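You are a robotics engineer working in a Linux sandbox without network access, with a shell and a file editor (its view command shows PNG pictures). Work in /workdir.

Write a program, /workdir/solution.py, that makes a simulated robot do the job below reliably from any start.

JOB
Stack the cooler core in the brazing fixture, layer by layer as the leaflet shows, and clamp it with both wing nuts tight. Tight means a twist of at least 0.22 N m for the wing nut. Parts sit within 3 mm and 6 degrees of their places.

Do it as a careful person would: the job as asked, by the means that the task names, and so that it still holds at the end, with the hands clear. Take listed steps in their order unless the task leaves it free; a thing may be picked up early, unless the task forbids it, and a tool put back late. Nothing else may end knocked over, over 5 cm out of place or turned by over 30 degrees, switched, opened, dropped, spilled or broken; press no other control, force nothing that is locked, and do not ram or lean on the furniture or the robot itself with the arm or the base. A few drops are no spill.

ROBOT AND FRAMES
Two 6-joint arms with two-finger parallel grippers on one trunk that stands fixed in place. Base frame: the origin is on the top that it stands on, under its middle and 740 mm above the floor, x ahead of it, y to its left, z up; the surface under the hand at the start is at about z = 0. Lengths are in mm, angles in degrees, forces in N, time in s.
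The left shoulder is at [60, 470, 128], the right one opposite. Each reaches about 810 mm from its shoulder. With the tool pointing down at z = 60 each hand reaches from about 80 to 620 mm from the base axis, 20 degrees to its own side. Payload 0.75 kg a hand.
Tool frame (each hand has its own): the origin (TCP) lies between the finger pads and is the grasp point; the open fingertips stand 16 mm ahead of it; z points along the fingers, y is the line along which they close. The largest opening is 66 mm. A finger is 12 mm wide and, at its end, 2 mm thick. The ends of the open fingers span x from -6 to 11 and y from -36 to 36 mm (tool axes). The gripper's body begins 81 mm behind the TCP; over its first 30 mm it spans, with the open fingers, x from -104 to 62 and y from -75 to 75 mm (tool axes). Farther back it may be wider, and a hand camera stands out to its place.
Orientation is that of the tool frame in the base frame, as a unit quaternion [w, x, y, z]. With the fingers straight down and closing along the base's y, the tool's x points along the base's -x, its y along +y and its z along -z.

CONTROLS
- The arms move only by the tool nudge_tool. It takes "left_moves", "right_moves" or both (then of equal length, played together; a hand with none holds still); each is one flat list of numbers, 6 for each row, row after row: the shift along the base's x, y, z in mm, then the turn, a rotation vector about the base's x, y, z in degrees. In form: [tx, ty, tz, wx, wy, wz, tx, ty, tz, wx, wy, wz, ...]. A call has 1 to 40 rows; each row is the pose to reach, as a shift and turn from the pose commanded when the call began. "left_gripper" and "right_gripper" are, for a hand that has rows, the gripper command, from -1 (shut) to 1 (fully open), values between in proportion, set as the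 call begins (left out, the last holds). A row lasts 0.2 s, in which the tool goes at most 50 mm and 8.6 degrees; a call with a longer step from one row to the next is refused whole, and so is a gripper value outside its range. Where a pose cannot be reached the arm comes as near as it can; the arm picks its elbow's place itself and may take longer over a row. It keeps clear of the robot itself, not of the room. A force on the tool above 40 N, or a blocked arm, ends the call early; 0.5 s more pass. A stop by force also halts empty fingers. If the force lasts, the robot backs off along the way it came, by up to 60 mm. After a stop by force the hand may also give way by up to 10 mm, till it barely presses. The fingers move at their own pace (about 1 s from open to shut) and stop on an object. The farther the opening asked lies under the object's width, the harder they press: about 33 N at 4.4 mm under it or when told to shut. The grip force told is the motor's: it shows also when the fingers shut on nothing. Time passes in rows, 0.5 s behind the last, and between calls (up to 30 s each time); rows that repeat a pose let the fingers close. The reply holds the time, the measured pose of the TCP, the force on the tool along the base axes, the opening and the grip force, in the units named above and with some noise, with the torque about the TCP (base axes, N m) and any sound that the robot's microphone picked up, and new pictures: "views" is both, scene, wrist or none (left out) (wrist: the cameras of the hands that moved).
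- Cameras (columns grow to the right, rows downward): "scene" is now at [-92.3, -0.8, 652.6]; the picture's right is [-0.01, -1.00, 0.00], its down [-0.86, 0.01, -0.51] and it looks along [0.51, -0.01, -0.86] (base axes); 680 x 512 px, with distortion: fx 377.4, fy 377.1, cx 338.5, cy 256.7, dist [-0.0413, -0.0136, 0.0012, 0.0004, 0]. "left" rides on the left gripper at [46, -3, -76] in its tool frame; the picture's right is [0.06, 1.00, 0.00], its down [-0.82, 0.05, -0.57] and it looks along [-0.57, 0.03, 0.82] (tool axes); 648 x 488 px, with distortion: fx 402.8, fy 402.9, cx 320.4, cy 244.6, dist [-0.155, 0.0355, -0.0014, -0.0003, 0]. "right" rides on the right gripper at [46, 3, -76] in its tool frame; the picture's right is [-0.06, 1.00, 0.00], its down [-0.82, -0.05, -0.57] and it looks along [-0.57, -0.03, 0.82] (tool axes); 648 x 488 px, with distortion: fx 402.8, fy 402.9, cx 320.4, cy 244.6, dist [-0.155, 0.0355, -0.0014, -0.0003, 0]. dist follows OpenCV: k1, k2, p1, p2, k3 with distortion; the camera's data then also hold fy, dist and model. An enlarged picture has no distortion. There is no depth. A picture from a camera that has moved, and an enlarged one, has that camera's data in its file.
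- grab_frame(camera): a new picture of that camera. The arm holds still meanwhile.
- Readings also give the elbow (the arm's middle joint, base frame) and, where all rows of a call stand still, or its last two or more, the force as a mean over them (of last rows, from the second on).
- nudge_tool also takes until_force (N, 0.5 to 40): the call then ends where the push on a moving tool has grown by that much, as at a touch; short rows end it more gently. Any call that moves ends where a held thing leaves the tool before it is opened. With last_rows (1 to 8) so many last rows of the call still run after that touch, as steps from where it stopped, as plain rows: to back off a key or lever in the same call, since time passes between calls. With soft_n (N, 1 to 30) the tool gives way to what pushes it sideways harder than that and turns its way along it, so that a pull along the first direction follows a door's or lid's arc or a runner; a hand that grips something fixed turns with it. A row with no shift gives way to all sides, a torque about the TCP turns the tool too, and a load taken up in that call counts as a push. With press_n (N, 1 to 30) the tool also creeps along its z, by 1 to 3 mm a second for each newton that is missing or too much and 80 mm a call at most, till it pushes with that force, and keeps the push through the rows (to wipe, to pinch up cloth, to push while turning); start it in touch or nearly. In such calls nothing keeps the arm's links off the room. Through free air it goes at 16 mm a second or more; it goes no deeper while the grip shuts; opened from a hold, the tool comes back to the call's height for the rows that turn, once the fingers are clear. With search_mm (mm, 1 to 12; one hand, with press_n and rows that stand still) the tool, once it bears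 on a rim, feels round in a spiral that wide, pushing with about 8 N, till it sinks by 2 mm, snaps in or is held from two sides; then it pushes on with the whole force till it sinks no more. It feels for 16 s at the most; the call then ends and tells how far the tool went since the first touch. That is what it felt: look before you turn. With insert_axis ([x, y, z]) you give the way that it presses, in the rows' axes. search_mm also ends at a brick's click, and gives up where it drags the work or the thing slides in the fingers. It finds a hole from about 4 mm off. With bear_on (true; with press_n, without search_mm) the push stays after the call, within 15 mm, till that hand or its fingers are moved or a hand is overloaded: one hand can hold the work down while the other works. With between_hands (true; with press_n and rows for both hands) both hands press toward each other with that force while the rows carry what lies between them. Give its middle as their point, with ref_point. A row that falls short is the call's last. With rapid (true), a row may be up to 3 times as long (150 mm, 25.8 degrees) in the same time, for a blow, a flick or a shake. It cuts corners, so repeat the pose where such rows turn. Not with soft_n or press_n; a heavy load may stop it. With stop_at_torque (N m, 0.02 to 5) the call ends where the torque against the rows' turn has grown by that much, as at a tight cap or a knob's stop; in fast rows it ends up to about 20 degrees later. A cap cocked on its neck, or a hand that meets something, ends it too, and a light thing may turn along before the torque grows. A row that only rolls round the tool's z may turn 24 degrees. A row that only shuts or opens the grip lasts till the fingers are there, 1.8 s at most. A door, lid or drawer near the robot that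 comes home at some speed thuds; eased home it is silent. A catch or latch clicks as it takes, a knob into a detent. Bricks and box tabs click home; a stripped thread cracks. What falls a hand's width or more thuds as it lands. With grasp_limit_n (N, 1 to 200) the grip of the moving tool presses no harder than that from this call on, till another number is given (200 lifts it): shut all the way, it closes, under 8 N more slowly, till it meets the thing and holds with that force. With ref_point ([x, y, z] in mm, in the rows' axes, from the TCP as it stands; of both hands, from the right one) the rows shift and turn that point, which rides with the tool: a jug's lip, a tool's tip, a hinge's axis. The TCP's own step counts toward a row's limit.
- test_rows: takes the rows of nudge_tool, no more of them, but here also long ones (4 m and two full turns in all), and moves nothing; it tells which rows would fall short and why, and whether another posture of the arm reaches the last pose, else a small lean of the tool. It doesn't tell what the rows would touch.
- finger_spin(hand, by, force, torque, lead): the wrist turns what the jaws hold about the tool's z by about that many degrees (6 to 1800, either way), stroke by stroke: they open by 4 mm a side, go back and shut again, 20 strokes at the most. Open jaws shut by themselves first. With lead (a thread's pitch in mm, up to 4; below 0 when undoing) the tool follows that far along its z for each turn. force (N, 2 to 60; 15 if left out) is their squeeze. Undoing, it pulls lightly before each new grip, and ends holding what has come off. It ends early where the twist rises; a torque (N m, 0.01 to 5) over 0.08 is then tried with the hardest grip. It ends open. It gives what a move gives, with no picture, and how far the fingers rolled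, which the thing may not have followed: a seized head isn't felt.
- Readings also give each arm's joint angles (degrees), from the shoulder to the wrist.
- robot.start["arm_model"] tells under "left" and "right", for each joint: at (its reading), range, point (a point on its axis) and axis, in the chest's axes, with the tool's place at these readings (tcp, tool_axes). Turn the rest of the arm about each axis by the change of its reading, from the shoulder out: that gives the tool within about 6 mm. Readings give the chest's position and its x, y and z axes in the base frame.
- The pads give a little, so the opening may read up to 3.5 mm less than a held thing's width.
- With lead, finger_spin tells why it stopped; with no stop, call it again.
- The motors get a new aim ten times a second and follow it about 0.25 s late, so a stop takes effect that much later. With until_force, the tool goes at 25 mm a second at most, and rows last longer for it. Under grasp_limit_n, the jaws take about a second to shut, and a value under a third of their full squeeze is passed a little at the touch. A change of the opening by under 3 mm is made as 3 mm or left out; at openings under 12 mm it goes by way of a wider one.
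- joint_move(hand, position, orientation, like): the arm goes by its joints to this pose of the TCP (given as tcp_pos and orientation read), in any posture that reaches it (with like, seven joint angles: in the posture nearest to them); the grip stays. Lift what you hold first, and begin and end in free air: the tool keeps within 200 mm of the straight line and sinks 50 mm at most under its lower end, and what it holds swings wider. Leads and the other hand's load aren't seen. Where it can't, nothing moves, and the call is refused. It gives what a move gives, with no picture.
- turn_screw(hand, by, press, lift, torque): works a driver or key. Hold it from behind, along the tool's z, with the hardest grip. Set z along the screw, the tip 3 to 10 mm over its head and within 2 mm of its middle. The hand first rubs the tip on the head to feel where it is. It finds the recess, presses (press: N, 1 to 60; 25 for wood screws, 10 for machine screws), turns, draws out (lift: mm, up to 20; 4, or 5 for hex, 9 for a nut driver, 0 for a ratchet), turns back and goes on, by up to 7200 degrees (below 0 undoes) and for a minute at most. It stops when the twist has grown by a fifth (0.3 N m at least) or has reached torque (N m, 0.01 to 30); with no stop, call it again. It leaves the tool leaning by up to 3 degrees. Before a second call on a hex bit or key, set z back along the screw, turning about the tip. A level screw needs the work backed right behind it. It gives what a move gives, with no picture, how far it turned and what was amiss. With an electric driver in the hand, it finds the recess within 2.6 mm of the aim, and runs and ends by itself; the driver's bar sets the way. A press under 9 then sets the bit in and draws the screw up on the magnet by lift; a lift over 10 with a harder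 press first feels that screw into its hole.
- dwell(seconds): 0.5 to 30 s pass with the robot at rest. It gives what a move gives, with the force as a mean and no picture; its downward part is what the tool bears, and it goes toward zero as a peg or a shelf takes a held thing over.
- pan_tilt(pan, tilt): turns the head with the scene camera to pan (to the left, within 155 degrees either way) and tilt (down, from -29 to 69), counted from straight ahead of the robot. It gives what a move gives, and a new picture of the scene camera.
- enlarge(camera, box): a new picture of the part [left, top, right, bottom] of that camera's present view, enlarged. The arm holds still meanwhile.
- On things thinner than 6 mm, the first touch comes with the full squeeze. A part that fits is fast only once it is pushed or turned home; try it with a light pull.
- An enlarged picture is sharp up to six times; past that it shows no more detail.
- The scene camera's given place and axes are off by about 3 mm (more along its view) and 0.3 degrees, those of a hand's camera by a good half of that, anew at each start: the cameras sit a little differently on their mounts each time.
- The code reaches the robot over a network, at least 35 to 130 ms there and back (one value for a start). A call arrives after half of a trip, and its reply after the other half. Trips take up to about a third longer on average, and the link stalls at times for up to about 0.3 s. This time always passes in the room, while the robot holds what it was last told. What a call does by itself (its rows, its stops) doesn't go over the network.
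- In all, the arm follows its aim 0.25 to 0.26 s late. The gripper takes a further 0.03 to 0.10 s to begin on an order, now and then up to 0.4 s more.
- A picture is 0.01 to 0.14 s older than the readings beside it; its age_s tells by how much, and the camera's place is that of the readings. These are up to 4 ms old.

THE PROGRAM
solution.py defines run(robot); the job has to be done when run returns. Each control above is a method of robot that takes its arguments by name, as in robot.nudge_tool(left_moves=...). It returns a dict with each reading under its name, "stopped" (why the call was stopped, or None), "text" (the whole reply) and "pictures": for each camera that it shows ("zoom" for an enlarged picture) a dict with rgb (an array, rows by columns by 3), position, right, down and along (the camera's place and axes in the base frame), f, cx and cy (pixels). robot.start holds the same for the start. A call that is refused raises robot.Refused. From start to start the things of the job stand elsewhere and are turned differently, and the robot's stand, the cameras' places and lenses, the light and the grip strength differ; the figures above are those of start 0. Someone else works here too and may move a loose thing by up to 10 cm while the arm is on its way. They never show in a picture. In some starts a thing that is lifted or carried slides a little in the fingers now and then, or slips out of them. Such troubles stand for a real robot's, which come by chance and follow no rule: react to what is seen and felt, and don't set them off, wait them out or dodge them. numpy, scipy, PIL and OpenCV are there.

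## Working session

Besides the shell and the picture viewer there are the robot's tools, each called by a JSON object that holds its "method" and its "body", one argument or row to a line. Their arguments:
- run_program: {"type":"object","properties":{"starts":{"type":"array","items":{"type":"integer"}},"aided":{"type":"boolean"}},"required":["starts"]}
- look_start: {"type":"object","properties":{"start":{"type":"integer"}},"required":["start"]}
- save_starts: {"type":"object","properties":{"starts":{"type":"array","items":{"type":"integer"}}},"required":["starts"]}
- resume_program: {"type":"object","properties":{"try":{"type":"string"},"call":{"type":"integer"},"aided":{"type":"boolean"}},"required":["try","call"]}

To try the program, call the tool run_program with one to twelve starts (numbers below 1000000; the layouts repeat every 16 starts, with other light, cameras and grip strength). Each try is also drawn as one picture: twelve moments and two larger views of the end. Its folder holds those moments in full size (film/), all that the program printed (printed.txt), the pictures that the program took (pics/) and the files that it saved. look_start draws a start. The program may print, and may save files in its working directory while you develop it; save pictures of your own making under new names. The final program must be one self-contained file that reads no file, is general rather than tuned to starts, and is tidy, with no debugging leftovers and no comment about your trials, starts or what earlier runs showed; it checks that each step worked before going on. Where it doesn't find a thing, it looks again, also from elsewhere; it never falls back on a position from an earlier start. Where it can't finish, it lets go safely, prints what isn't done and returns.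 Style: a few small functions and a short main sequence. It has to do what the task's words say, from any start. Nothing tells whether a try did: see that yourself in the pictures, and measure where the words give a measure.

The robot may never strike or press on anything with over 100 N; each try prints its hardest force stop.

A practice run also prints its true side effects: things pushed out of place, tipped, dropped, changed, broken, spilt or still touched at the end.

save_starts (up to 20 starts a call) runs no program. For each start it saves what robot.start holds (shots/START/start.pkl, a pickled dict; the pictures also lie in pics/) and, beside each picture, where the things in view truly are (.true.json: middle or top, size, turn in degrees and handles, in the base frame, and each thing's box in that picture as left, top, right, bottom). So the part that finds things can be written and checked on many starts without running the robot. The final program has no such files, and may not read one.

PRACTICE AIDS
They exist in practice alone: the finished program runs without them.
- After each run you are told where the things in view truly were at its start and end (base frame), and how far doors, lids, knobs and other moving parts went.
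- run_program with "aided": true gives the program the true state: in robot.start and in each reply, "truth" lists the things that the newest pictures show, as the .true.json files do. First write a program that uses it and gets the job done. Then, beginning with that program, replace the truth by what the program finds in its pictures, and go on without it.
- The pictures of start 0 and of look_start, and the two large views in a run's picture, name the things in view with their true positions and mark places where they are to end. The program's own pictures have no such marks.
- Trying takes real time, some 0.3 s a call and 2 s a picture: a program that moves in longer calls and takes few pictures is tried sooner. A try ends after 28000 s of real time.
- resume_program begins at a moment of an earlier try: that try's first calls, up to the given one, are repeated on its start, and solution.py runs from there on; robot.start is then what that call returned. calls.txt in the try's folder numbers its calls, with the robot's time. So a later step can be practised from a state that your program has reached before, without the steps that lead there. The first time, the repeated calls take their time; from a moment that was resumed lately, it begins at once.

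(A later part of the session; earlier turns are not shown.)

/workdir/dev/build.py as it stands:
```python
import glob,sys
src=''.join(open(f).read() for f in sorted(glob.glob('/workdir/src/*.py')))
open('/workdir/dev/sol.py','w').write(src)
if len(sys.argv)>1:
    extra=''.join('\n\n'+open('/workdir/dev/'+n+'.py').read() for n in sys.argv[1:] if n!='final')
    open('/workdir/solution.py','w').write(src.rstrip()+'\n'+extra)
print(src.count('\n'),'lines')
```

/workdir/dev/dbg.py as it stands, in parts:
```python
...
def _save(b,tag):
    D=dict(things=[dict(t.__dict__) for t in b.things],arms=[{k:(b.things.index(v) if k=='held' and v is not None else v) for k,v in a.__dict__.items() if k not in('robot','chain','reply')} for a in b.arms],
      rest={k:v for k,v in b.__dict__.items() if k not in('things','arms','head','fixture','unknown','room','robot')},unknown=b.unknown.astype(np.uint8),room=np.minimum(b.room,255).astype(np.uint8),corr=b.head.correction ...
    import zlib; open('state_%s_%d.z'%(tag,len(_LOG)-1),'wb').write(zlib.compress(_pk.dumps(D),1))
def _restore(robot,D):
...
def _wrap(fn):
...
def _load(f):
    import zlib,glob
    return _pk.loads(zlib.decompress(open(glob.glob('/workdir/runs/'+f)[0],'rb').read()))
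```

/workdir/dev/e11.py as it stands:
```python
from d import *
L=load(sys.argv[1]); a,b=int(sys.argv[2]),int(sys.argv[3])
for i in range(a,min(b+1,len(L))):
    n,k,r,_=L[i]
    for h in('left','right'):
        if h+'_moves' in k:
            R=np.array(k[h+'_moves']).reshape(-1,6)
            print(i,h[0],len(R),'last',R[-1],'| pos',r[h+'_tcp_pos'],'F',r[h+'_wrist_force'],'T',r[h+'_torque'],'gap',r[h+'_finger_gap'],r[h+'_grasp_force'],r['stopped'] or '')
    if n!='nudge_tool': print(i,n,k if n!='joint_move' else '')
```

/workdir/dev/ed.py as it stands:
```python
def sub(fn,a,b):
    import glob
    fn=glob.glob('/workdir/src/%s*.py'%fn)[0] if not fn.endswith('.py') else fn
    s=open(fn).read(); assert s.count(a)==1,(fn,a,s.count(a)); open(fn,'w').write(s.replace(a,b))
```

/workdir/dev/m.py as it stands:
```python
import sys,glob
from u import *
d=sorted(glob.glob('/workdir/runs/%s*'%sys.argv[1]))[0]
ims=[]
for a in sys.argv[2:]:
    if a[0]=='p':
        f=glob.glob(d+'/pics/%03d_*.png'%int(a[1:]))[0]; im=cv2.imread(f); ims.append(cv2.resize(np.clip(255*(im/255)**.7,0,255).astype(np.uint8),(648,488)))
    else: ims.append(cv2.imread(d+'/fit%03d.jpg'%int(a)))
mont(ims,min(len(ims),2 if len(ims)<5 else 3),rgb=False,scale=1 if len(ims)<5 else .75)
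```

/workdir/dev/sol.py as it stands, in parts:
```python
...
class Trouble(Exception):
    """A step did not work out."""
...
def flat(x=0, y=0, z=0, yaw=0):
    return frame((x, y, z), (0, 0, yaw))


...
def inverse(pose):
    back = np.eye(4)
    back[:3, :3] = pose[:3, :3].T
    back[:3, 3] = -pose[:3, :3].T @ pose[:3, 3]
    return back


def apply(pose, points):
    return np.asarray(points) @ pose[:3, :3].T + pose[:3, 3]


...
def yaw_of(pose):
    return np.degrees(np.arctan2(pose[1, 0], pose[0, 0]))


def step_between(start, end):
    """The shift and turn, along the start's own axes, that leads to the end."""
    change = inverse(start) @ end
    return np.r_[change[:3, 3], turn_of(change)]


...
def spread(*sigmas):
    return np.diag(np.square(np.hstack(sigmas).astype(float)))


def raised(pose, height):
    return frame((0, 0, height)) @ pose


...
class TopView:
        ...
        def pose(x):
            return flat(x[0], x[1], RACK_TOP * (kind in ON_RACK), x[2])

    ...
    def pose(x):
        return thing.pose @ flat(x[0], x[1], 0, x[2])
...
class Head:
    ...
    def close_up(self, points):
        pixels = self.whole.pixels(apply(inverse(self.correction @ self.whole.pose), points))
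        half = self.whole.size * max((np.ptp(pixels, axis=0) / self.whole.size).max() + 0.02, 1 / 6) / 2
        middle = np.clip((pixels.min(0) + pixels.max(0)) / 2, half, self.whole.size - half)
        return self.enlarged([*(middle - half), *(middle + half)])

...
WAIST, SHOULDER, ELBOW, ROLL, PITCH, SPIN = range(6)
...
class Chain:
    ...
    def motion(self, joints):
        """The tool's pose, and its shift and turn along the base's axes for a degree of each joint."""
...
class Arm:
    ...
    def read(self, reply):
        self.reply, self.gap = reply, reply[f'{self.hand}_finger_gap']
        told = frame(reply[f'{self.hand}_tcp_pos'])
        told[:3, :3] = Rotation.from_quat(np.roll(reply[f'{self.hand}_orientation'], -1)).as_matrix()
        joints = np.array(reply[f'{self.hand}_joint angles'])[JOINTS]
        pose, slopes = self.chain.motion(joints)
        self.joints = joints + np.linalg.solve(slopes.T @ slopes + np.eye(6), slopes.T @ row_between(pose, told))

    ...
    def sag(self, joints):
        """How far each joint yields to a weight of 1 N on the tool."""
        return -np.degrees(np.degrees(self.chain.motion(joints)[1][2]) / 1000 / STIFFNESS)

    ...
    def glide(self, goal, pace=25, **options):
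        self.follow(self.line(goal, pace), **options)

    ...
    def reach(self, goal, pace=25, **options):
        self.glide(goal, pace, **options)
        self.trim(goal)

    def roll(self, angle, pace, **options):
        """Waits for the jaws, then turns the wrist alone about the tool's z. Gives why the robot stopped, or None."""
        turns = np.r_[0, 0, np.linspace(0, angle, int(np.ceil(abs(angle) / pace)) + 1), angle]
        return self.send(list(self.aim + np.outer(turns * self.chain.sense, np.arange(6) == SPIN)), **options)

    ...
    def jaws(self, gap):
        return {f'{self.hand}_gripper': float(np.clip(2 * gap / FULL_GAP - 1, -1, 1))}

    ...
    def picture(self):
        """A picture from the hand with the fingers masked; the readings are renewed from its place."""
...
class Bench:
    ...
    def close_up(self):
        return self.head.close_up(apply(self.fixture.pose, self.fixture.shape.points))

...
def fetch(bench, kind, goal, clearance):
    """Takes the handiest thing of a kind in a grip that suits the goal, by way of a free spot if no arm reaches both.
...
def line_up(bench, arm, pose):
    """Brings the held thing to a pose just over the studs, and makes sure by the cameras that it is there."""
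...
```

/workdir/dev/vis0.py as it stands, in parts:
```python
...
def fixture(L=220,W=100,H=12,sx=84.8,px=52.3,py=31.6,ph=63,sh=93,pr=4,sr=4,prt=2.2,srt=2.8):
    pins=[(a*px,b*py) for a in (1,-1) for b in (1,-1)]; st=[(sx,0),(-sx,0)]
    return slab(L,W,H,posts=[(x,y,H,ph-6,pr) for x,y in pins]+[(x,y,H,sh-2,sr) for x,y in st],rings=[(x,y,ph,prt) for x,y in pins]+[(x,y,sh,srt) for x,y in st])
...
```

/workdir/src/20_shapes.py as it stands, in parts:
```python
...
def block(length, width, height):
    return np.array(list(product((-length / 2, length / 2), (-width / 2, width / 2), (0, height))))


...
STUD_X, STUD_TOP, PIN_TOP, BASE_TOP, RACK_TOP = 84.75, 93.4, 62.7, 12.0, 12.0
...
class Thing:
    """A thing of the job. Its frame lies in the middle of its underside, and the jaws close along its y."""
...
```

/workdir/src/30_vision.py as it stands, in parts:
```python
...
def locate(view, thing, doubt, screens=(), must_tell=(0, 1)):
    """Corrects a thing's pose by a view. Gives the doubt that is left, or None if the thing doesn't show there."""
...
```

```bash
cd /workdir/dev; python3 - <<'E'
from ed import sub
sub('70','''        if short < within:
            return
        push += short / -(arm.chain.motion(arm.joints)[1][2] @ arm.sag(arm.joints))
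        if push > 8:
            break
    raise Trouble(f'the {arm.hand} hand met something {short:.0f} mm too early')
''','''        push += short / -(arm.chain.motion(arm.joints)[1][2] @ arm.sag(arm.joints))
        if short < within or push > 8:
            break
    if short > within + 1.5:
        raise Trouble(f'the {arm.hand} hand met something {short:.0f} mm too early')
''')
E
cat > x5.py <<'E'
def _exp(robot):
    bench=_restore(robot,_load('016_start7/state_end_*.z'))
    for a in bench.arms: a.read(robot.start)
    goal=bench.fixture.pose@flat(-STUD_X,0,STUD_TOP,90)
    arm,entry=fetch(bench,'wing nut',goal,8)
    line_up(bench,arm,raised(entry,6))
    print('spin',arm.joints,arm.chain.limits[SPIN],arm.chain.sense,step_between(entry,arm.pose@arm.grip),(inverse(arm.grip))[:3,3])
    bench.entry=entry
    _save(bench,'nut')
    bench.head.close_up(apply(entry,block(40,40,40)))
run=_wrap(_exp)
E
python3 build.py dbg x5
```

```text
1329 lines
```

{"method": "resume_program", "body": {
  "try": "016_start7",
  "call": 586
}}

```text
start 7: the program ran to its end; ended at 1334 s after 42 calls; force stops 0; side effects: bp nut0 is still touched; picture: runs/018_start7/film.png
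truly, at the start (base frame, mm): thick side plate middle [436.0, -130.0, 15.0], turned -83.0 degrees; short bar middle [284.0, -291.0, 5.0], turned 142.0 degrees; short bar middle [323.0, -364.0, 5.0], turned -121.0 degrees; wide fin middle [322.0, 294.0, 5.0], turned -98.0 degrees; thin parting sheet middle [352.0, -139.0, 13.0], turned -83.0 degrees; long bar middle [529.0, 326.0, 5.0], turned 120.0 degrees; long bar middle [446.0, 318.0, 5.0], turned 92.0 degrees; narrow fin middle [400.0, 296.0, 5.0], turned -88.0 degrees; thin parting sheet middle [268.0, -149.0, 13.0], turned -83.0 degrees; short bar middle [429.0, -2.0, 5.0], turned 88.0 degrees; short bar middle [547.0, 211.0, 5.0], turned 2.0 degrees; wide fin middle [160.0, 264.0, 5.0], turned -3.0 degrees; thick side plate middle [183.0, -159.0, 15.0], turned -83.0 degrees; graphite block middle [377.0, 108.0, 5.0], turned -103.0 degrees; pressure bar middle [487.0, 91.0, 5.0], turned -89.0 degrees; wing nut middle [559.0, -355.0, 10.0], turned 47.0 degrees
truly, at the end (base frame, mm): thick side plate middle [261.0, 70.0, 14.0], turned 90.0 degrees; short bar middle [260.0, 146.0, 45.0], turned -90.0 degrees; wide fin middle [260.0, 69.0, 44.0], turned 90.0 degrees; thin parting sheet middle [261.0, 70.0, 39.0], turned 90.0 degrees; long bar middle [237.0, 71.0, 33.0], turned -90.0 degrees; short bar middle [260.0, 146.0, 22.0], turned 90.0 degrees; wide fin middle [260.0, 69.0, 22.0], turned 90.0 degrees; thick side plate middle [260.0, 69.0, 52.0], turned 90.0 degrees; graphite block middle [260.0, 71.0, 59.0], turned 90.0 degrees; pressure bar middle [260.0, 70.0, 69.0], turned 90.0 degrees; wing nut middle [259.0, 155.0, 110.0], turned -89.0 degrees; wing nut middle [559.0, -306.0, 10.0], turned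 -170.0 degrees; brazing fixture middle [260.0, 70.0, 47.0], turned -90.0 degrees; sheet rest middle [310.0, -144.0, 6.0], turned -83.0 degrees; short threaded boss middle [245.0, 540.0, 12.0], turned 0.0 degrees; star knob middle [320.0, 540.0, 14.0], turned 0.0 degrees
spin [ 57.4   5.2 105.1   2.   68.   56.7] [-175.  175.] -1.0 [ 0.1  0.6  6.5  0.  -0.4  0.1] [ 0.1 -0.  17.5]
calls 43 real 55 s
```

```bash
cd /workdir/dev; cat ../runs/018_start7/trace.txt | cut -c1-150; ls ../runs/018_start7 ../runs/018_start7/pics; python3 m.py 018_start7 5 6 7 p$(ls ../runs/018_start7/pics | grep zoom.png | tail -1 | cut -c1-3 | sed 's/^0*//')
```

```text
 take right wing nut [ 561.2 -356.1    0. ] yaw 136 hold [-4.1  0.   4. ] lean 0 @0 t1241
  fit 1 @3 take_bearings q 0.83/165 s 0.77 x [-0.1 -0.1 -0.1  0.  -0.  -0. ]
  lower z34 [-0.1  1.5  2.8  0.1 -0.1  0.1] @4
  fit 2 @5 look_at/hand wing nut q 0.91/102 s 0.87 x [ 0.7  0.  -0.1 -0.  -0.   0.7]
  top 19.9
  lower z4 [-1.1 -0.6  0.5  0.   0.2 -0.1] @7
  trim z4 [-1.1 -0.6  0.8 -0.   0.1  0.1] @10
 took gap 38.5 force 26.1 @13 t1269
  lower z35 [ 1.1  0.6  1.1  0.1  0.  -0.1] @16
  lower z5 [-0.6  0.3  2.2  0.1  0.   0.1] @20
 take left wing nut [139.4   0.3   0. ] yaw 0 hold [-4.1  0.   4. ] lean 0 @23 t1294
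  fit 3 @29 take_bearings q 0.67/492 s 0.66 x [ 0.3 -0.1 -0.1  0.   0.  -0. ]
  lower z34 [ 0.1  0.7 -2.7  0.2 -0.   0.2] @30
  fit 4 @31 look_at/hand wing nut q 0.82/111 s 0.80 x [ 1.2 -0.7 -0.   0.  -0.   0.3]
  top 20.0
  lower z4 [ 0.1 -0.6 -0.9 -0.  -0.   0. ] @33
  trim z4 [ 0.1 -0.6 -0.9 -0.  -0.   0. ] @33
 took gap 36.7 force 25.7 @36 t1326
  fit 5 @38 check_grip/hand wing nut q 0.77/105 s 0.70 x [-0.1  0.1  0.6  0.1  0.2 -0.1]
  trim z102 [ 0.4 -0.1 -0.2 -0.1 -0.   0.1] @40
  fit 6 @41 check_grip/hand wing nut q 0.80/104 s 0.68 x [-0.3  0.   0.7  0.1 -0.3 -0.1]
  fit 7 @41 check_aim/hand fixture q 0.81/60 s 0.68 x [-0.  -0.3  0.   0.  -0.  -0. ]
  trim z101 [ 0.   0.5  0.4  0.  -0.4  0.1] @41
../runs/018_start7:
calls.txt
film
film.png
fit001.jpg
fit002.jpg
fit003.jpg
fit004.jpg
fit005.jpg
fit006.jpg
fit007.jpg
log.pkl
pics
printed.txt
solution.py
state_end_42.z
state_nut_41.z
trace.txt

../runs/018_start7/pics:
644_right.json
644_right.png
646_right.json
646_right.png
671_left.json
671_left.png
673_left.json
673_left.png
680_left.json
680_left.png
683_left.json
683_left.png
684_zoom.json
684_zoom.png
```

View /workdir/v.png

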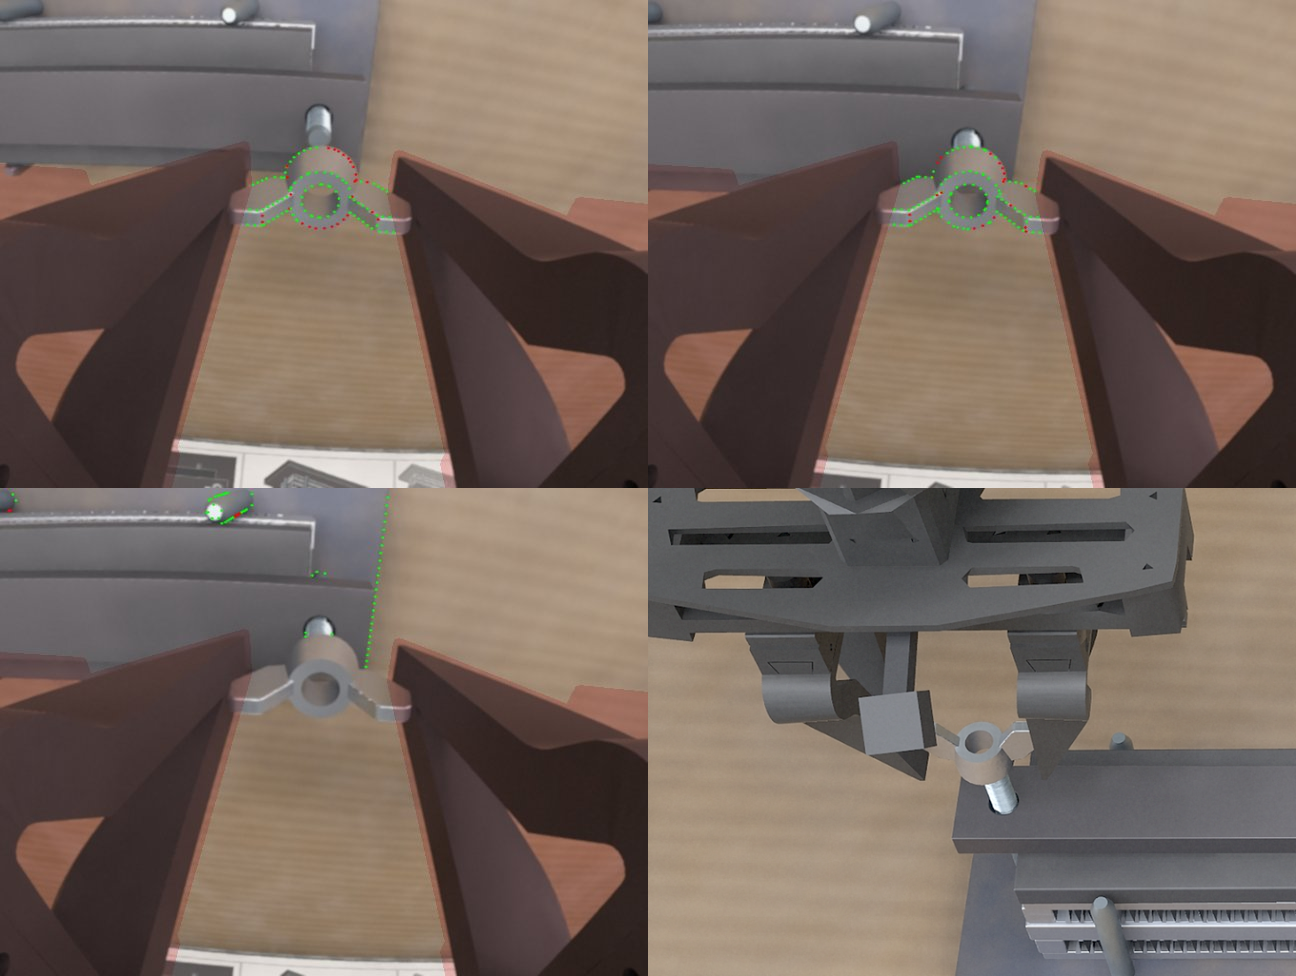

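```bash
cd /workdir/dev; tail -3 ../runs/018_start7/calls.txt | cut -c1-200
cat > x6.py <<'E'
def _exp(robot):
    bench=_restore(robot,_load('018_start7/state_end_*.z'))
    for a in bench.arms: a.read(robot.start)
    arm=[a for a in bench.arms if a.held][0]; entry=bench.entry; h=arm.hand
    def show(t):
        n=inverse(entry)@arm.pose@arm.grip
        print(t,n[:3,3],'yaw %.0f'%yaw_of(n),'lag',arm.joints-arm.aim,'F',arm.reply[h+'_wrist_force'],'T',arm.reply[h+'_torque'],arm.gap,arm.reply['stopped'] or '')
    def pic(): bench.head.close_up(apply(entry,block(40,40,40)))
    show('start')
    arm.glide(raised(entry,-3)@inverse(arm.grip),3,push=0); show('down'); 
    arm.glide(raised(entry,-3)@inverse(arm.grip),3,push=1.5); show('down'); pic()
    back=-(170+arm.joints[SPIN]*arm.chain.sense)
    arm.roll(back,20); show('back')
    for k in range(4):
        arm.roll(85,20); show('fwd')
    pic(); arm.picture()
    _save(bench,'turned')
    arm.glide(raised(arm.pose,6),3,push=0); show('pull'); pic(); arm.picture()
run=_wrap(_exp)
E
python3 build.py dbg x6
```

```text
626 1333.1 s nudge_tool
627 1333.2 s grab_frame
628 1333.7 s enlarge
1329 lines
```

{"method": "resume_program", "body": {
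  "try": "018_start7",
  "call": 628
}}

```text
start 7: the program ran to its end; ended at 1353 s after 13 calls; force stops 0; side effects: bp nut0 is still touched; picture: runs/019_start7/film.png
truly, at the start (base frame, mm): thick side plate middle [436.0, -130.0, 15.0], turned -83.0 degrees; short bar middle [284.0, -291.0, 5.0], turned 142.0 degrees; short bar middle [323.0, -364.0, 5.0], turned -121.0 degrees; wide fin middle [322.0, 294.0, 5.0], turned -98.0 degrees; thin parting sheet middle [352.0, -139.0, 13.0], turned -83.0 degrees; long bar middle [529.0, 326.0, 5.0], turned 120.0 degrees; long bar middle [446.0, 318.0, 5.0], turned 92.0 degrees; narrow fin middle [400.0, 296.0, 5.0], turned -88.0 degrees; thin parting sheet middle [268.0, -149.0, 13.0], turned -83.0 degrees; short bar middle [429.0, -2.0, 5.0], turned 88.0 degrees; short bar middle [547.0, 211.0, 5.0], turned 2.0 degrees; wide fin middle [160.0, 264.0, 5.0], turned -3.0 degrees; thick side plate middle [183.0, -159.0, 15.0], turned -83.0 degrees; graphite block middle [377.0, 108.0, 5.0], turned -103.0 degrees; pressure bar middle [487.0, 91.0, 5.0], turned -89.0 degrees; wing nut middle [559.0, -355.0, 10.0], turned 47.0 degrees
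truly, at the end (base frame, mm): thick side plate middle [261.0, 70.0, 14.0], turned 90.0 degrees; short bar middle [260.0, 146.0, 45.0], turned -90.0 degrees; wide fin middle [260.0, 69.0, 45.0], turned 90.0 degrees; thin parting sheet middle [261.0, 70.0, 39.0], turned 90.0 degrees; long bar middle [237.0, 71.0, 33.0], turned -90.0 degrees; short bar middle [260.0, 146.0, 22.0], turned 90.0 degrees; wide fin middle [260.0, 69.0, 22.0], turned 90.0 degrees; thick side plate middle [260.0, 69.0, 52.0], turned 90.0 degrees; graphite block middle [260.0, 71.0, 59.0], turned 90.0 degrees; pressure bar middle [260.0, 70.0, 69.0], turned 90.0 degrees; wing nut middle [260.0, 153.0, 109.0], turned 45.0 degrees; wing nut middle [559.0, -306.0, 10.0], turned -170.0 degrees; brazing fixture middle [260.0, 70.0, 47.0], turned -90.0 degrees; sheet rest middle [310.0, -144.0, 6.0], turned -83.0 degrees; short threaded boss middle [245.0, 540.0, 12.0], turned 0.0 degrees; star knob middle [320.0, 540.0, 14.0], turned 0.0 degrees
start [0.2 0.1 6.4] yaw 0 lag [-0.   1.   0.5 -0.2  0.1  0.1] F [-0.6, 1.3, -0.5] T [0.12, 0.11, 0.0] 36.7 
down [ 0.4 -0.4 -4.3] yaw 0 lag [-0.1  1.1  0.5 -0.  -0.1 -0.1] F [-1.3, 2.8, -3.6] T [-0.2, -0.1, 0.01] 36.7 
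down [ 0.5 -0.5 -3.9] yaw 0 lag [-0.1  1.1  0.5 -0.1 -0.1 -0.1] F [1.4, -1.9, -1.1] T [0.14, 0.1, 0.0] 36.7 
back [ 0.8 -0.4 -3.5] yaw 114 lag [-0.1  1.1  0.4 -0.1 -0.  -0.2] F [0.1, 2.0, -2.3] T [-0.09, -0.03, -0.06] 36.7 
fwd [ 0.8 -0.5 -3.2] yaw 29 lag [-0.1  1.1  0.4 -0.1  0.   0.3] F [-0.3, 0.3, -0.7] T [0.13, 0.04, -0.01] 36.7 
fwd [ 0.8 -1.  -3. ] yaw -56 lag [-0.1  1.   0.4 -0.  -0.   0.1] F [-0.4, 1.0, -1.3] T [0.07, -0.02, 0.02] 36.7 
fwd [-0.3 -1.4 -2.9] yaw -141 lag [-0.1  1.1  0.3  0.2  0.1  0.1] F [1.6, -2.2, 0.6] T [0.16, 0.06, -0.04] 36.7 
fwd [-0.  -0.4 -2.9] yaw 134 lag [-0.1  1.   0.4 -0.   0.1  0. ] F [1.9, 0.7, 0.4] T [0.08, 0.09, 0.04] 36.7 
pull [-0.2 -1.2  4.7] yaw 134 lag [ 0.   0.8  0.4  0.   0.1 -0.1] F [-1.3, 0.6, -2.5] T [-0.11, -0.09, 0.0] 36.7 
calls 14 real 24 s
```

```bash
cd /workdir/dev; ls ../runs/019_start7/pics | grep png; P=$(ls ../runs/019_start7/pics | grep png | cut -c1-3 | sed 's/^/p/'); python3 m.py 019_start7 $P
```

```text
685_zoom.png
688_zoom.png
694_zoom.png
695_left.png
697_zoom.png
698_left.png
```

View /workdir/v.png

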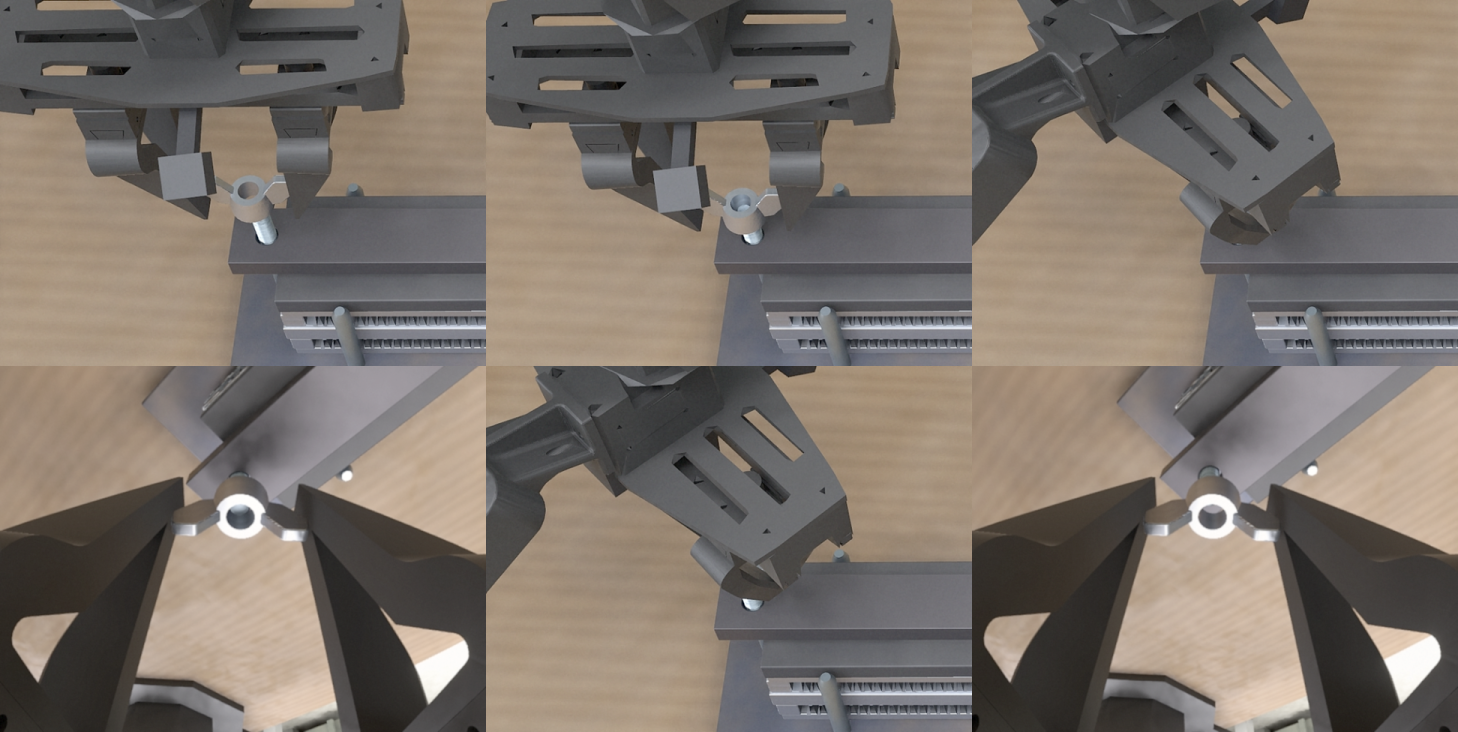

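```bash
cd /workdir/dev
cat > x6.py <<'E'
def _exp(robot):
    bench=_restore(robot,_load('018_start7/state_end_*.z'))
    for a in bench.arms: a.read(robot.start)
    arm=[a for a in bench.arms if a.held][0]; entry=bench.entry; h=arm.hand
    def show(t):
        n=inverse(entry)@arm.pose@arm.grip
        print(t,n[:3,3],'yaw %.0f'%yaw_of(n),'lag',arm.joints-arm.aim,'F',arm.reply[h+'_wrist_force'],'T',arm.reply[h+'_torque'],arm.gap,arm.reply['stopped'] or '')
    def pic(): bench.head.close_up(apply(entry,block(40,40,40)))
    show('start')
    for z in (-3,-6,-9,-12,-15):
        arm.glide(raised(entry,z)@inverse(arm.grip),3,push=0); show('down %d'%z)
        if (inverse(entry)@arm.pose@arm.grip)[2,3]>z+3: break
    pic()
    back=-(170+arm.joints[SPIN]*arm.chain.sense)
    arm.roll(back,20); show('back')
    for k in range(4):
        arm.roll(85,20); show('fwd')
    pic(); arm.picture()
    _save(bench,'turned')
    arm.glide(raised(arm.pose,6),3,push=0); show('pull'); pic(); arm.picture()
run=_wrap(_exp)
E
python3 build.py dbg x6
```

```text
1329 lines
```

{"method": "resume_program", "body": {
  "try": "018_start7",
  "call": 628
}}

```text
start 7: the program ran to its end; ended at 1355 s after 13 calls; force stops 0; side effects: bp nut0 is still touched; picture: runs/020_start7/film.png
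truly, at the start (base frame, mm): thick side plate middle [436.0, -130.0, 15.0], turned -83.0 degrees; short bar middle [284.0, -291.0, 5.0], turned 142.0 degrees; short bar middle [323.0, -364.0, 5.0], turned -121.0 degrees; wide fin middle [322.0, 294.0, 5.0], turned -98.0 degrees; thin parting sheet middle [352.0, -139.0, 13.0], turned -83.0 degrees; long bar middle [529.0, 326.0, 5.0], turned 120.0 degrees; long bar middle [446.0, 318.0, 5.0], turned 92.0 degrees; narrow fin middle [400.0, 296.0, 5.0], turned -88.0 degrees; thin parting sheet middle [268.0, -149.0, 13.0], turned -83.0 degrees; short bar middle [429.0, -2.0, 5.0], turned 88.0 degrees; short bar middle [547.0, 211.0, 5.0], turned 2.0 degrees; wide fin middle [160.0, 264.0, 5.0], turned -3.0 degrees; thick side plate middle [183.0, -159.0, 15.0], turned -83.0 degrees; graphite block middle [377.0, 108.0, 5.0], turned -103.0 degrees; pressure bar middle [487.0, 91.0, 5.0], turned -89.0 degrees; wing nut middle [559.0, -355.0, 10.0], turned 47.0 degrees
truly, at the end (base frame, mm): thick side plate middle [261.0, 69.0, 14.0], turned 90.0 degrees; short bar middle [260.0, 145.0, 45.0], turned -90.0 degrees; wide fin middle [261.0, 68.0, 44.0], turned 90.0 degrees; thin parting sheet middle [261.0, 69.0, 39.0], turned 90.0 degrees; long bar middle [238.0, 71.0, 33.0], turned -90.0 degrees; thin parting sheet middle [261.0, 69.0, 28.0], turned 90.0 degrees; short bar middle [260.0, 145.0, 22.0], turned 90.0 degrees; wide fin middle [261.0, 68.0, 22.0], turned 90.0 degrees; thick side plate middle [260.0, 69.0, 52.0], turned 90.0 degrees; graphite block middle [260.0, 70.0, 59.0], turned 90.0 degrees; pressure bar middle [260.0, 69.0, 69.0], turned 90.0 degrees; wing nut middle [260.0, 154.0, 91.0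], turned -16.0 degrees; wing nut middle [559.0, -306.0, 10.0], turned -170.0 degrees; brazing fixture middle [260.0, 69.0, 47.0], turned -90.0 degrees; sheet rest middle [310.0, -144.0, 6.0], turned -83.0 degrees; short threaded boss middle [245.0, 540.0, 12.0], turned 0.0 degrees
start [0.2 0.1 6.4] yaw 0 lag [-0.   1.   0.5 -0.2  0.1  0.1] F [-0.6, 1.3, -0.5] T [0.12, 0.11, 0.0] 36.7 
down -3 [ 0.4 -0.3 -4.6] yaw 0 lag [-0.1  1.1  0.6 -0.  -0.2 -0.1] F [-0.9, 2.2, -3.8] T [-0.2, -0.12, 0.01] 36.7 
down -6 [ 0.9 -1.2 -4.4] yaw 0 lag [-0.1  0.9  0.3 -0.   0.1 -0.1] F [1.9, -0.4, -1.2] T [0.01, -0.04, -0.01] 36.7 
down -9 [ 0.8 -1.2 -9.6] yaw 0 lag [-0.   1.1  0.4 -0.1 -0.1  0. ] F [3.2, -1.5, -0.9] T [0.14, 0.11, 0.06] 36.7 
down -12 [  1.   -0.9 -10.8] yaw 0 lag [-0.1  0.9  0.3 -0.1  0.1  0. ] F [-2.1, 2.4, -1.7] T [-0.09, -0.14, 0.0] 36.7 
down -15 [  1.1  -0.5 -11.9] yaw -0 lag [-0.1  0.7  0.2 -0.1  0.4 -0.3] F [-1.9, 2.9, 2.7] T [0.02, -0.05, 0.06] 36.5 
back [  1.6  -1.1 -12.8] yaw 62 lag [0. 0. 0. 0. 0. 0.] F [-0.5, -0.4, 3.7] T [0.03, 0.0, -0.01] 16.7 stopped in row 7 (left hand): the held thing left the tool; the commanded pose is now the measured one
fwd [  0.6  -3.7 -12.5] yaw -23 lag [-0.3  0.3 -0.5  1.3  0.3 -0.9] F [0.2, -3.8, -0.9] T [-0.04, -0.14, 0.07] 16.7 
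fwd [ -4.7  -4.4 -13. ] yaw -108 lag [ 0.5  0.9 -1.2  1.1  1.9  0.3] F [-6.1, 1.3, 0.0] T [-0.4, -0.12, 0.11] 16.7 
fwd [ -3.3  -0.3 -13. ] yaw 167 lag [ 0.9  1.  -1.3 -0.7  2.6  1.2] F [-4.7, 1.1, 7.1] T [0.06, 0.12, 0.1] 16.7 
fwd [ -1.9   2.  -13.1] yaw 128 lag [ 0.9  0.6 -0.7 -1.3  2.2 47. ] F [-2.7, 3.9, 6.7] T [0.34, 0.18, 0.09] 16.7 
 File "solution.py", line 1435, in _exp
    arm.glide(raised(arm.pose,6),3,push=0); show('pull'); pic(); arm.picture()
    ~~~~~~~~~^^^^^^^^^^^^^^^^^^^^^^^^^^^^^
  File "solution.py", line 804, in glide
    self.follow(self.line(goal, pace), **options)
                ~~~~~~~~~^^^^^^^^^^^^
  File "solution.py", line 800, in line
    path.append(self.need(pose, path[-1]))
                ~~~~~~~~~^^^^^^^^^^^^^^^^
  File "solution.py", line 733, in need
    raise Trouble(f'the {self.hand} arm does not reach {pose[:3, 3].round()}')
<run_path>.Trouble: the left arm does not reach [258. 157.  99.]

calls 14 real 32 s
```

```bash
cd /workdir/dev
cat > x6.py <<'E'
def _exp(robot):
    bench=_restore(robot,_load('018_start7/state_end_*.z'))
    for a in bench.arms: a.read(robot.start)
    arm=[a for a in bench.arms if a.held][0]; entry=bench.entry; h=arm.hand
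    def show(t):
        n=inverse(entry)@arm.pose@arm.grip
        print(t,n[:3,3],'yaw %.0f'%yaw_of(n),'spinlag %.2f'%(arm.joints-arm.aim)[5],'F',arm.reply[h+'_wrist_force'],'Tz',arm.reply[h+'_torque'][2],arm.gap,arm.reply['stopped'] or '')
    def pic(): bench.head.close_up(apply(entry,block(40,40,40)))
    arm.glide(raised(entry,-14)@inverse(arm.grip),3,push=0); show('down')
    pic()
    arm.roll(180,20); show('fwd')
    arm.held=None
    for k in range(16):
        arm.roll(-180,22.5,**arm.jaws(52))
        if k==1:
            arm.reach(raised(entry,74.6-STUD_TOP-1)@inverse(arm.grip),3,push=0); show('low')
        if k%3==0: pic()
        s=arm.roll(180,15,stop_at_torque=0.15,**arm.jaws(0)); show('fwd %d'%k)
        if s: break
    pic(); arm.picture()
    _save(bench,'turned')
run=_wrap(_exp)
E
python3 build.py dbg x6
```

```text
1329 lines
```

{"method": "resume_program", "body": {
  "try": "018_start7",
  "call": 628
}}

```text
start 7: the program ran to its end; ended at 1395 s after 22 calls; force stops 0; side effects: bp press is still touched; bp nut0 is still touched; picture: runs/021_start7/film.png
truly, at the start (base frame, mm): thick side plate middle [436.0, -130.0, 15.0], turned -83.0 degrees; short bar middle [284.0, -291.0, 5.0], turned 142.0 degrees; short bar middle [323.0, -364.0, 5.0], turned -121.0 degrees; wide fin middle [322.0, 294.0, 5.0], turned -98.0 degrees; thin parting sheet middle [352.0, -139.0, 13.0], turned -83.0 degrees; long bar middle [529.0, 326.0, 5.0], turned 120.0 degrees; long bar middle [446.0, 318.0, 5.0], turned 92.0 degrees; narrow fin middle [400.0, 296.0, 5.0], turned -88.0 degrees; thin parting sheet middle [268.0, -149.0, 13.0], turned -83.0 degrees; short bar middle [429.0, -2.0, 5.0], turned 88.0 degrees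; short bar middle [547.0, 211.0, 5.0], turned 2.0 degrees; wide fin middle [160.0, 264.0, 5.0], turned -3.0 degrees; thick side plate middle [183.0, -159.0, 15.0], turned -83.0 degrees; graphite block middle [377.0, 108.0, 5.0], turned -103.0 degrees; pressure bar middle [487.0, 91.0, 5.0], turned -89.0 degrees; wing nut middle [559.0, -355.0, 10.0], turned 47.0 degrees
truly, at the end (base frame, mm): thick side plate middle [259.0, 63.0, 14.0], turned 91.0 degrees; short bar middle [257.0, 139.0, 45.0], turned -89.0 degrees; wide fin middle [259.0, 62.0, 44.0], turned 91.0 degrees; thin parting sheet middle [259.0, 64.0, 39.0], turned 91.0 degrees; long bar middle [236.0, 65.0, 33.0], turned -89.0 degrees; long bar middle [280.0, 65.0, 33.0], turned -89.0 degrees; narrow fin middle [259.0, 64.0, 33.0], turned 92.0 degrees; thin parting sheet middle [259.0, 63.0, 28.0], turned 91.0 degrees; short bar middle [257.0, 139.0, 22.0], turned 91.0 degrees; wide fin middle [259.0, 63.0, 22.0], turned 91.0 degrees; thick side plate middle [258.0, 63.0, 52.0], turned 91.0 degrees; graphite block middle [258.0, 64.0, 59.0], turned 91.0 degrees; pressure bar middle [258.0, 63.0, 69.0], turned 91.0 degrees; wing nut middle [257.0, 148.0, 88.0], turned 67.0 degrees; wing nut middle [559.0, -306.0, 10.0], turned -170.0 degrees; brazing fixture middle [258.0, 64.0, 47.0], turned -89.0 degrees
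down [  0.8  -0.6 -12.1] yaw -0 spinlag -0.27 F [-2.0, 3.2, 0.4] Tz -0.03 36.7 
fwd [ -0.9  -0.6 -12.8] yaw -179 spinlag 0.61 F [1.0, 0.3, 5.4] Tz 0.08 36.5 
fwd 0 [ -0.1  -0.6 -13.4] yaw -179 spinlag 0.37 F [0.3, -1.4, 0.6] Tz 0.04 36.5 
low [  0.1  -0.5 -19.5] yaw -0 spinlag -0.06 F [-1.4, 1.2, -2.5] Tz -0.01 51.7 
fwd 1 [  0.2  -0.4 -19.9] yaw -179 spinlag 0.51 F [2.0, -2.3, -0.2] Tz 0.05 35.1 
fwd 2 [  0.5  -0.3 -19.8] yaw -180 spinlag 0.25 F [1.2, -0.9, 0.0] Tz 0.04 35.3 
fwd 3 [ -0.1  -0.3 -20. ] yaw -180 spinlag 0.29 F [1.4, -1.1, 0.5] Tz 0.08 35.3 
fwd 4 [ -0.4  -0.3 -19.9] yaw -180 spinlag 0.38 F [-0.6, -0.1, 0.0] Tz 0.04 35.5 
fwd 5 [  6.    5.1 -20.5] yaw -128 spinlag 0.00 F [5.2, 5.8, -0.2] Tz 0.05 19.4 stopped in row 14 (left hand): the torque grew by the amount asked; the commanded pose is now the measured one
calls 23 real 57 s
```

```bash
cd /workdir/dev; P=$(ls ../runs/021_start7/pics | grep png | cut -c1-3 | sed 's/^/p/'); echo $P; python3 m.py 021_start7 $P; python3 e11.py 021_start7 1 30 | cut -c1-220
```

```text
p686 p688 p691 p701 p707 p708
1 l 15 last [  0.57  -0.56 -20.41   0.06   0.26   0.1 ] | pos [257.0, 150.9, 99.6] F [-2.0, 3.2, 0.4] T [-0.27, -0.11, -0.03] gap 36.7 26.0 
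2 enlarge {'camera': 'scene', 'box': [191, 210, 305, 296]}
3 l 13 last [  -0.2     0.      0.     -0.55  -11.81 -179.61] | pos [255.4, 151.0, 98.8] F [1.0, 0.3, 5.4] T [0.37, 0.22, 0.08] gap 36.5 25.7 
4 l 12 last [  0.2   -0.    -0.     0.55  11.81 179.61] | pos [256.2, 149.8, 99.0] F [1.7, -0.5, -0.9] T [0.09, 0.04, 0.04] gap 51.7 0.1 
5 enlarge {'camera': 'scene', 'box': [191, 210, 305, 296]}
6 l 16 last [  -0.2     0.      0.     -0.55  -11.81 -179.61] | pos [256.1, 151.0, 98.2] F [0.3, -1.4, 0.6] T [0.3, 0.06, 0.04] gap 36.5 26.4 
7 l 12 last [  0.2   -0.    -0.     0.55  11.81 179.61] | pos [255.9, 150.2, 98.6] F [-1.9, 2.6, -1.7] T [-0.08, -0.03, 0.03] gap 51.7 0.0 
8 l 8 last [ 0.07  0.02 -6.09  0.05  0.01  0.03] | pos [256.4, 149.7, 91.7] F [0.1, -0.2, -1.3] T [-0.13, -0.13, 0.03] gap 51.7 0.2 
9 l 5 last [-0.01 -0.04 -0.19  0.11  0.01 -0.  ] | pos [256.4, 150.8, 92.0] F [1.4, -1.0, -0.9] T [0.12, 0.08, -0.01] gap 51.7 0.1 
10 l 5 last [-0.17  0.1   0.35  0.02  0.05 -0.04] | pos [256.3, 150.9, 92.1] F [-1.4, 1.2, -2.5] T [-0.11, -0.1, -0.01] gap 51.7 0.1 
11 l 16 last [  -0.2     0.      0.     -0.76  -11.25 -179.65] | pos [256.5, 151.2, 91.7] F [2.0, -2.3, -0.2] T [0.34, 0.12, 0.05] gap 35.1 25.9 
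12 l 12 last [  0.2   -0.    -0.     0.76  11.25 179.65] | pos [256.4, 151.1, 92.2] F [-0.5, 0.8, -1.6] T [-0.14, -0.08, 0.0] gap 52.0 0.0 
13 l 16 last [  -0.2     0.      0.     -0.76  -11.25 -179.65] | pos [256.7, 151.3, 91.8] F [1.2, -0.9, 0.0] T [0.39, 0.04, 0.04] gap 35.3 25.4 
14 l 12 last [  0.2   -0.    -0.     0.76  11.25 179.65] | pos [256.1, 150.3, 92.1] F [-0.1, -0.5, -0.3] T [0.03, 0.06, 0.0] gap 52.2 0.0 
15 enlarge {'camera': 'scene', 'box': [191, 210, 305, 296]}
16 l 16 last [  -0.2     0.      0.     -0.76  -11.25 -179.65] | pos [256.2, 151.3, 91.6] F [1.4, -1.1, 0.5] T [0.35, -0.05, 0.08] gap 35.3 26.4 
17 l 12 last [  0.2   -0.    -0.     0.76  11.25 179.65] | pos [256.1, 151.2, 92.1] F [-2.7, 2.5, -1.8] T [-0.12, -0.12, -0.03] gap 52.4 0.1 
18 l 16 last [  -0.2     0.      0.     -0.76  -11.25 -179.65] | pos [255.9, 151.3, 91.7] F [-0.6, -0.1, 0.0] T [0.24, -0.02, 0.04] gap 35.5 26.0 
19 l 12 last [  0.2   -0.    -0.     0.76  11.25 179.65] | pos [256.4, 150.8, 91.9] F [2.3, -2.2, 1.2] T [0.13, 0.07, -0.07] gap 52.4 0.0 
20 l 16 last [  -0.2     0.      0.     -0.76  -11.25 -179.65] | pos [261.9, 156.5, 91.0] F [5.2, 5.8, -0.2] T [0.12, 0.11, 0.05] gap 19.4 3.3 stopped in row 14 (left hand): the torque grew by the amount asked; the comma
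21 enlarge {'camera': 'scene', 'box': [191, 210, 305, 296]}
22 grab_frame {'camera': 'left'}
```

View /workdir/v.png

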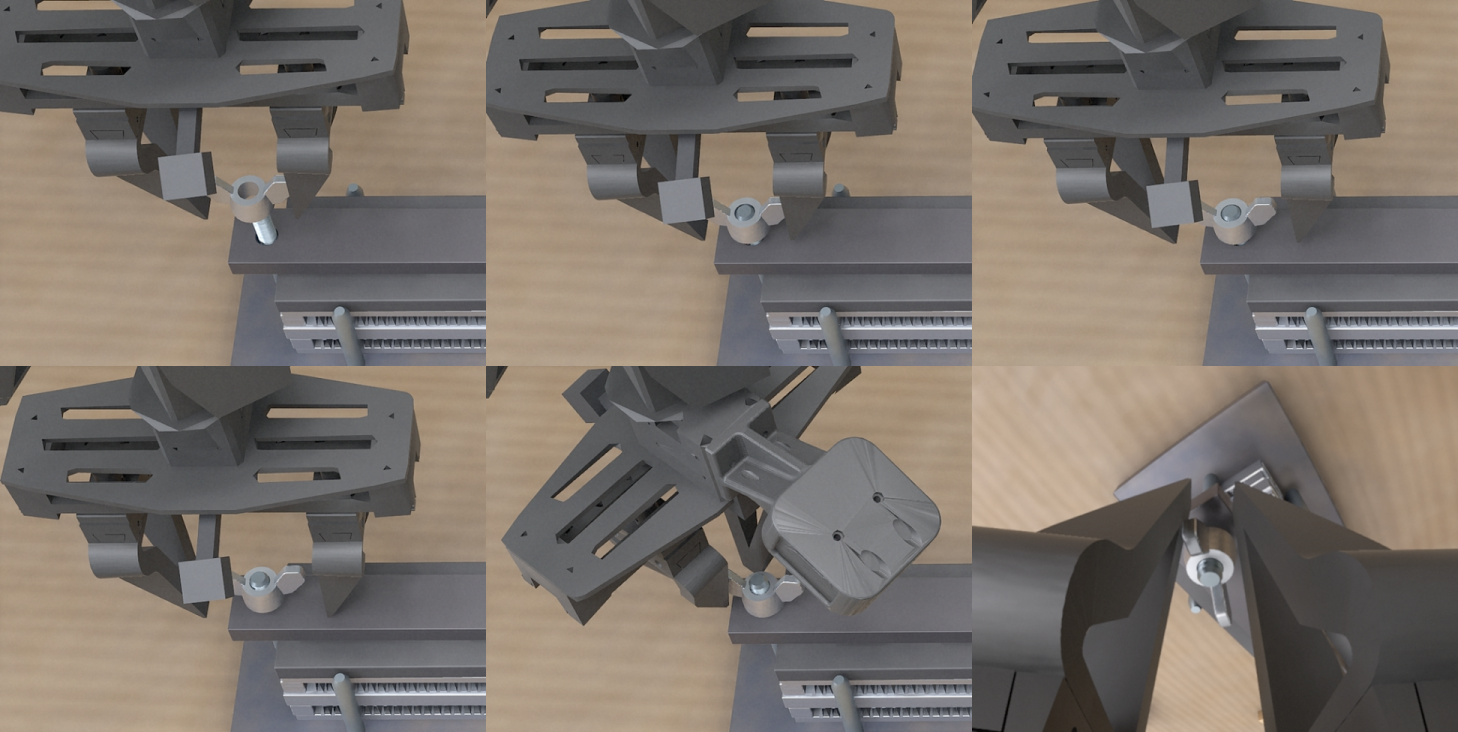

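```bash
cd /workdir/dev
cat > x6.py <<'E'
def _exp(robot):
    bench=_restore(robot,_load('018_start7/state_end_*.z'))
    for a in bench.arms: a.read(robot.start)
    arm=[a for a in bench.arms if a.held][0]; entry=bench.entry; h=arm.hand
    def show(t):
        n=inverse(entry)@arm.pose@arm.grip
        print(t,n[:3,3],'yaw %.0f'%yaw_of(n),'spinlag %.2f'%(arm.joints-arm.aim)[5],'F',arm.reply[h+'_wrist_force'],'Tz',arm.reply[h+'_torque'][2],arm.gap,arm.reply['stopped'] or '')
    def pic(): bench.head.close_up(apply(entry,block(40,40,40)))
    def look():
        n=Thing('wing nut',nut.pose); v=arm.picture()
        locate(v,n,spread(1,1,2,.3,.3,15)); e=step_between(entry,n.pose); print('   nut',e[:3]+(0,0,STUD_TOP),'yaw %.0f'%yaw_of(inverse(entry)@n.pose)); return n
    arm.glide(raised(entry,-14)@inverse(arm.grip),3,push=0); show('down')
    arm.roll(180,20); show('fwd')
    nut=arm.held; nut.pose=entry@flat(0,0,-13); arm.held=None
    arm.roll(-90,22.5,**arm.jaws(54))
    arm.reach(raised(entry,74.6-STUD_TOP-1)@flat(yaw=-90)@inverse(arm.grip),3,push=0); show('low')
    look()
    for k in range(16):
        s=arm.roll(212,15 if k<8 else 3,stop_at_torque=0.12,**arm.jaws(20)); show('fwd %d'%k)
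        if s: break
        arm.roll(-212,22.5,**arm.jaws(54))
        nut.pose=entry@flat(0,0,-13.5-k*.6,-180*k) ; look()
    pic(); arm.picture()
    _save(bench,'turned')
run=_wrap(_exp)
E
python3 build.py dbg x6
```

```text
1329 lines
```

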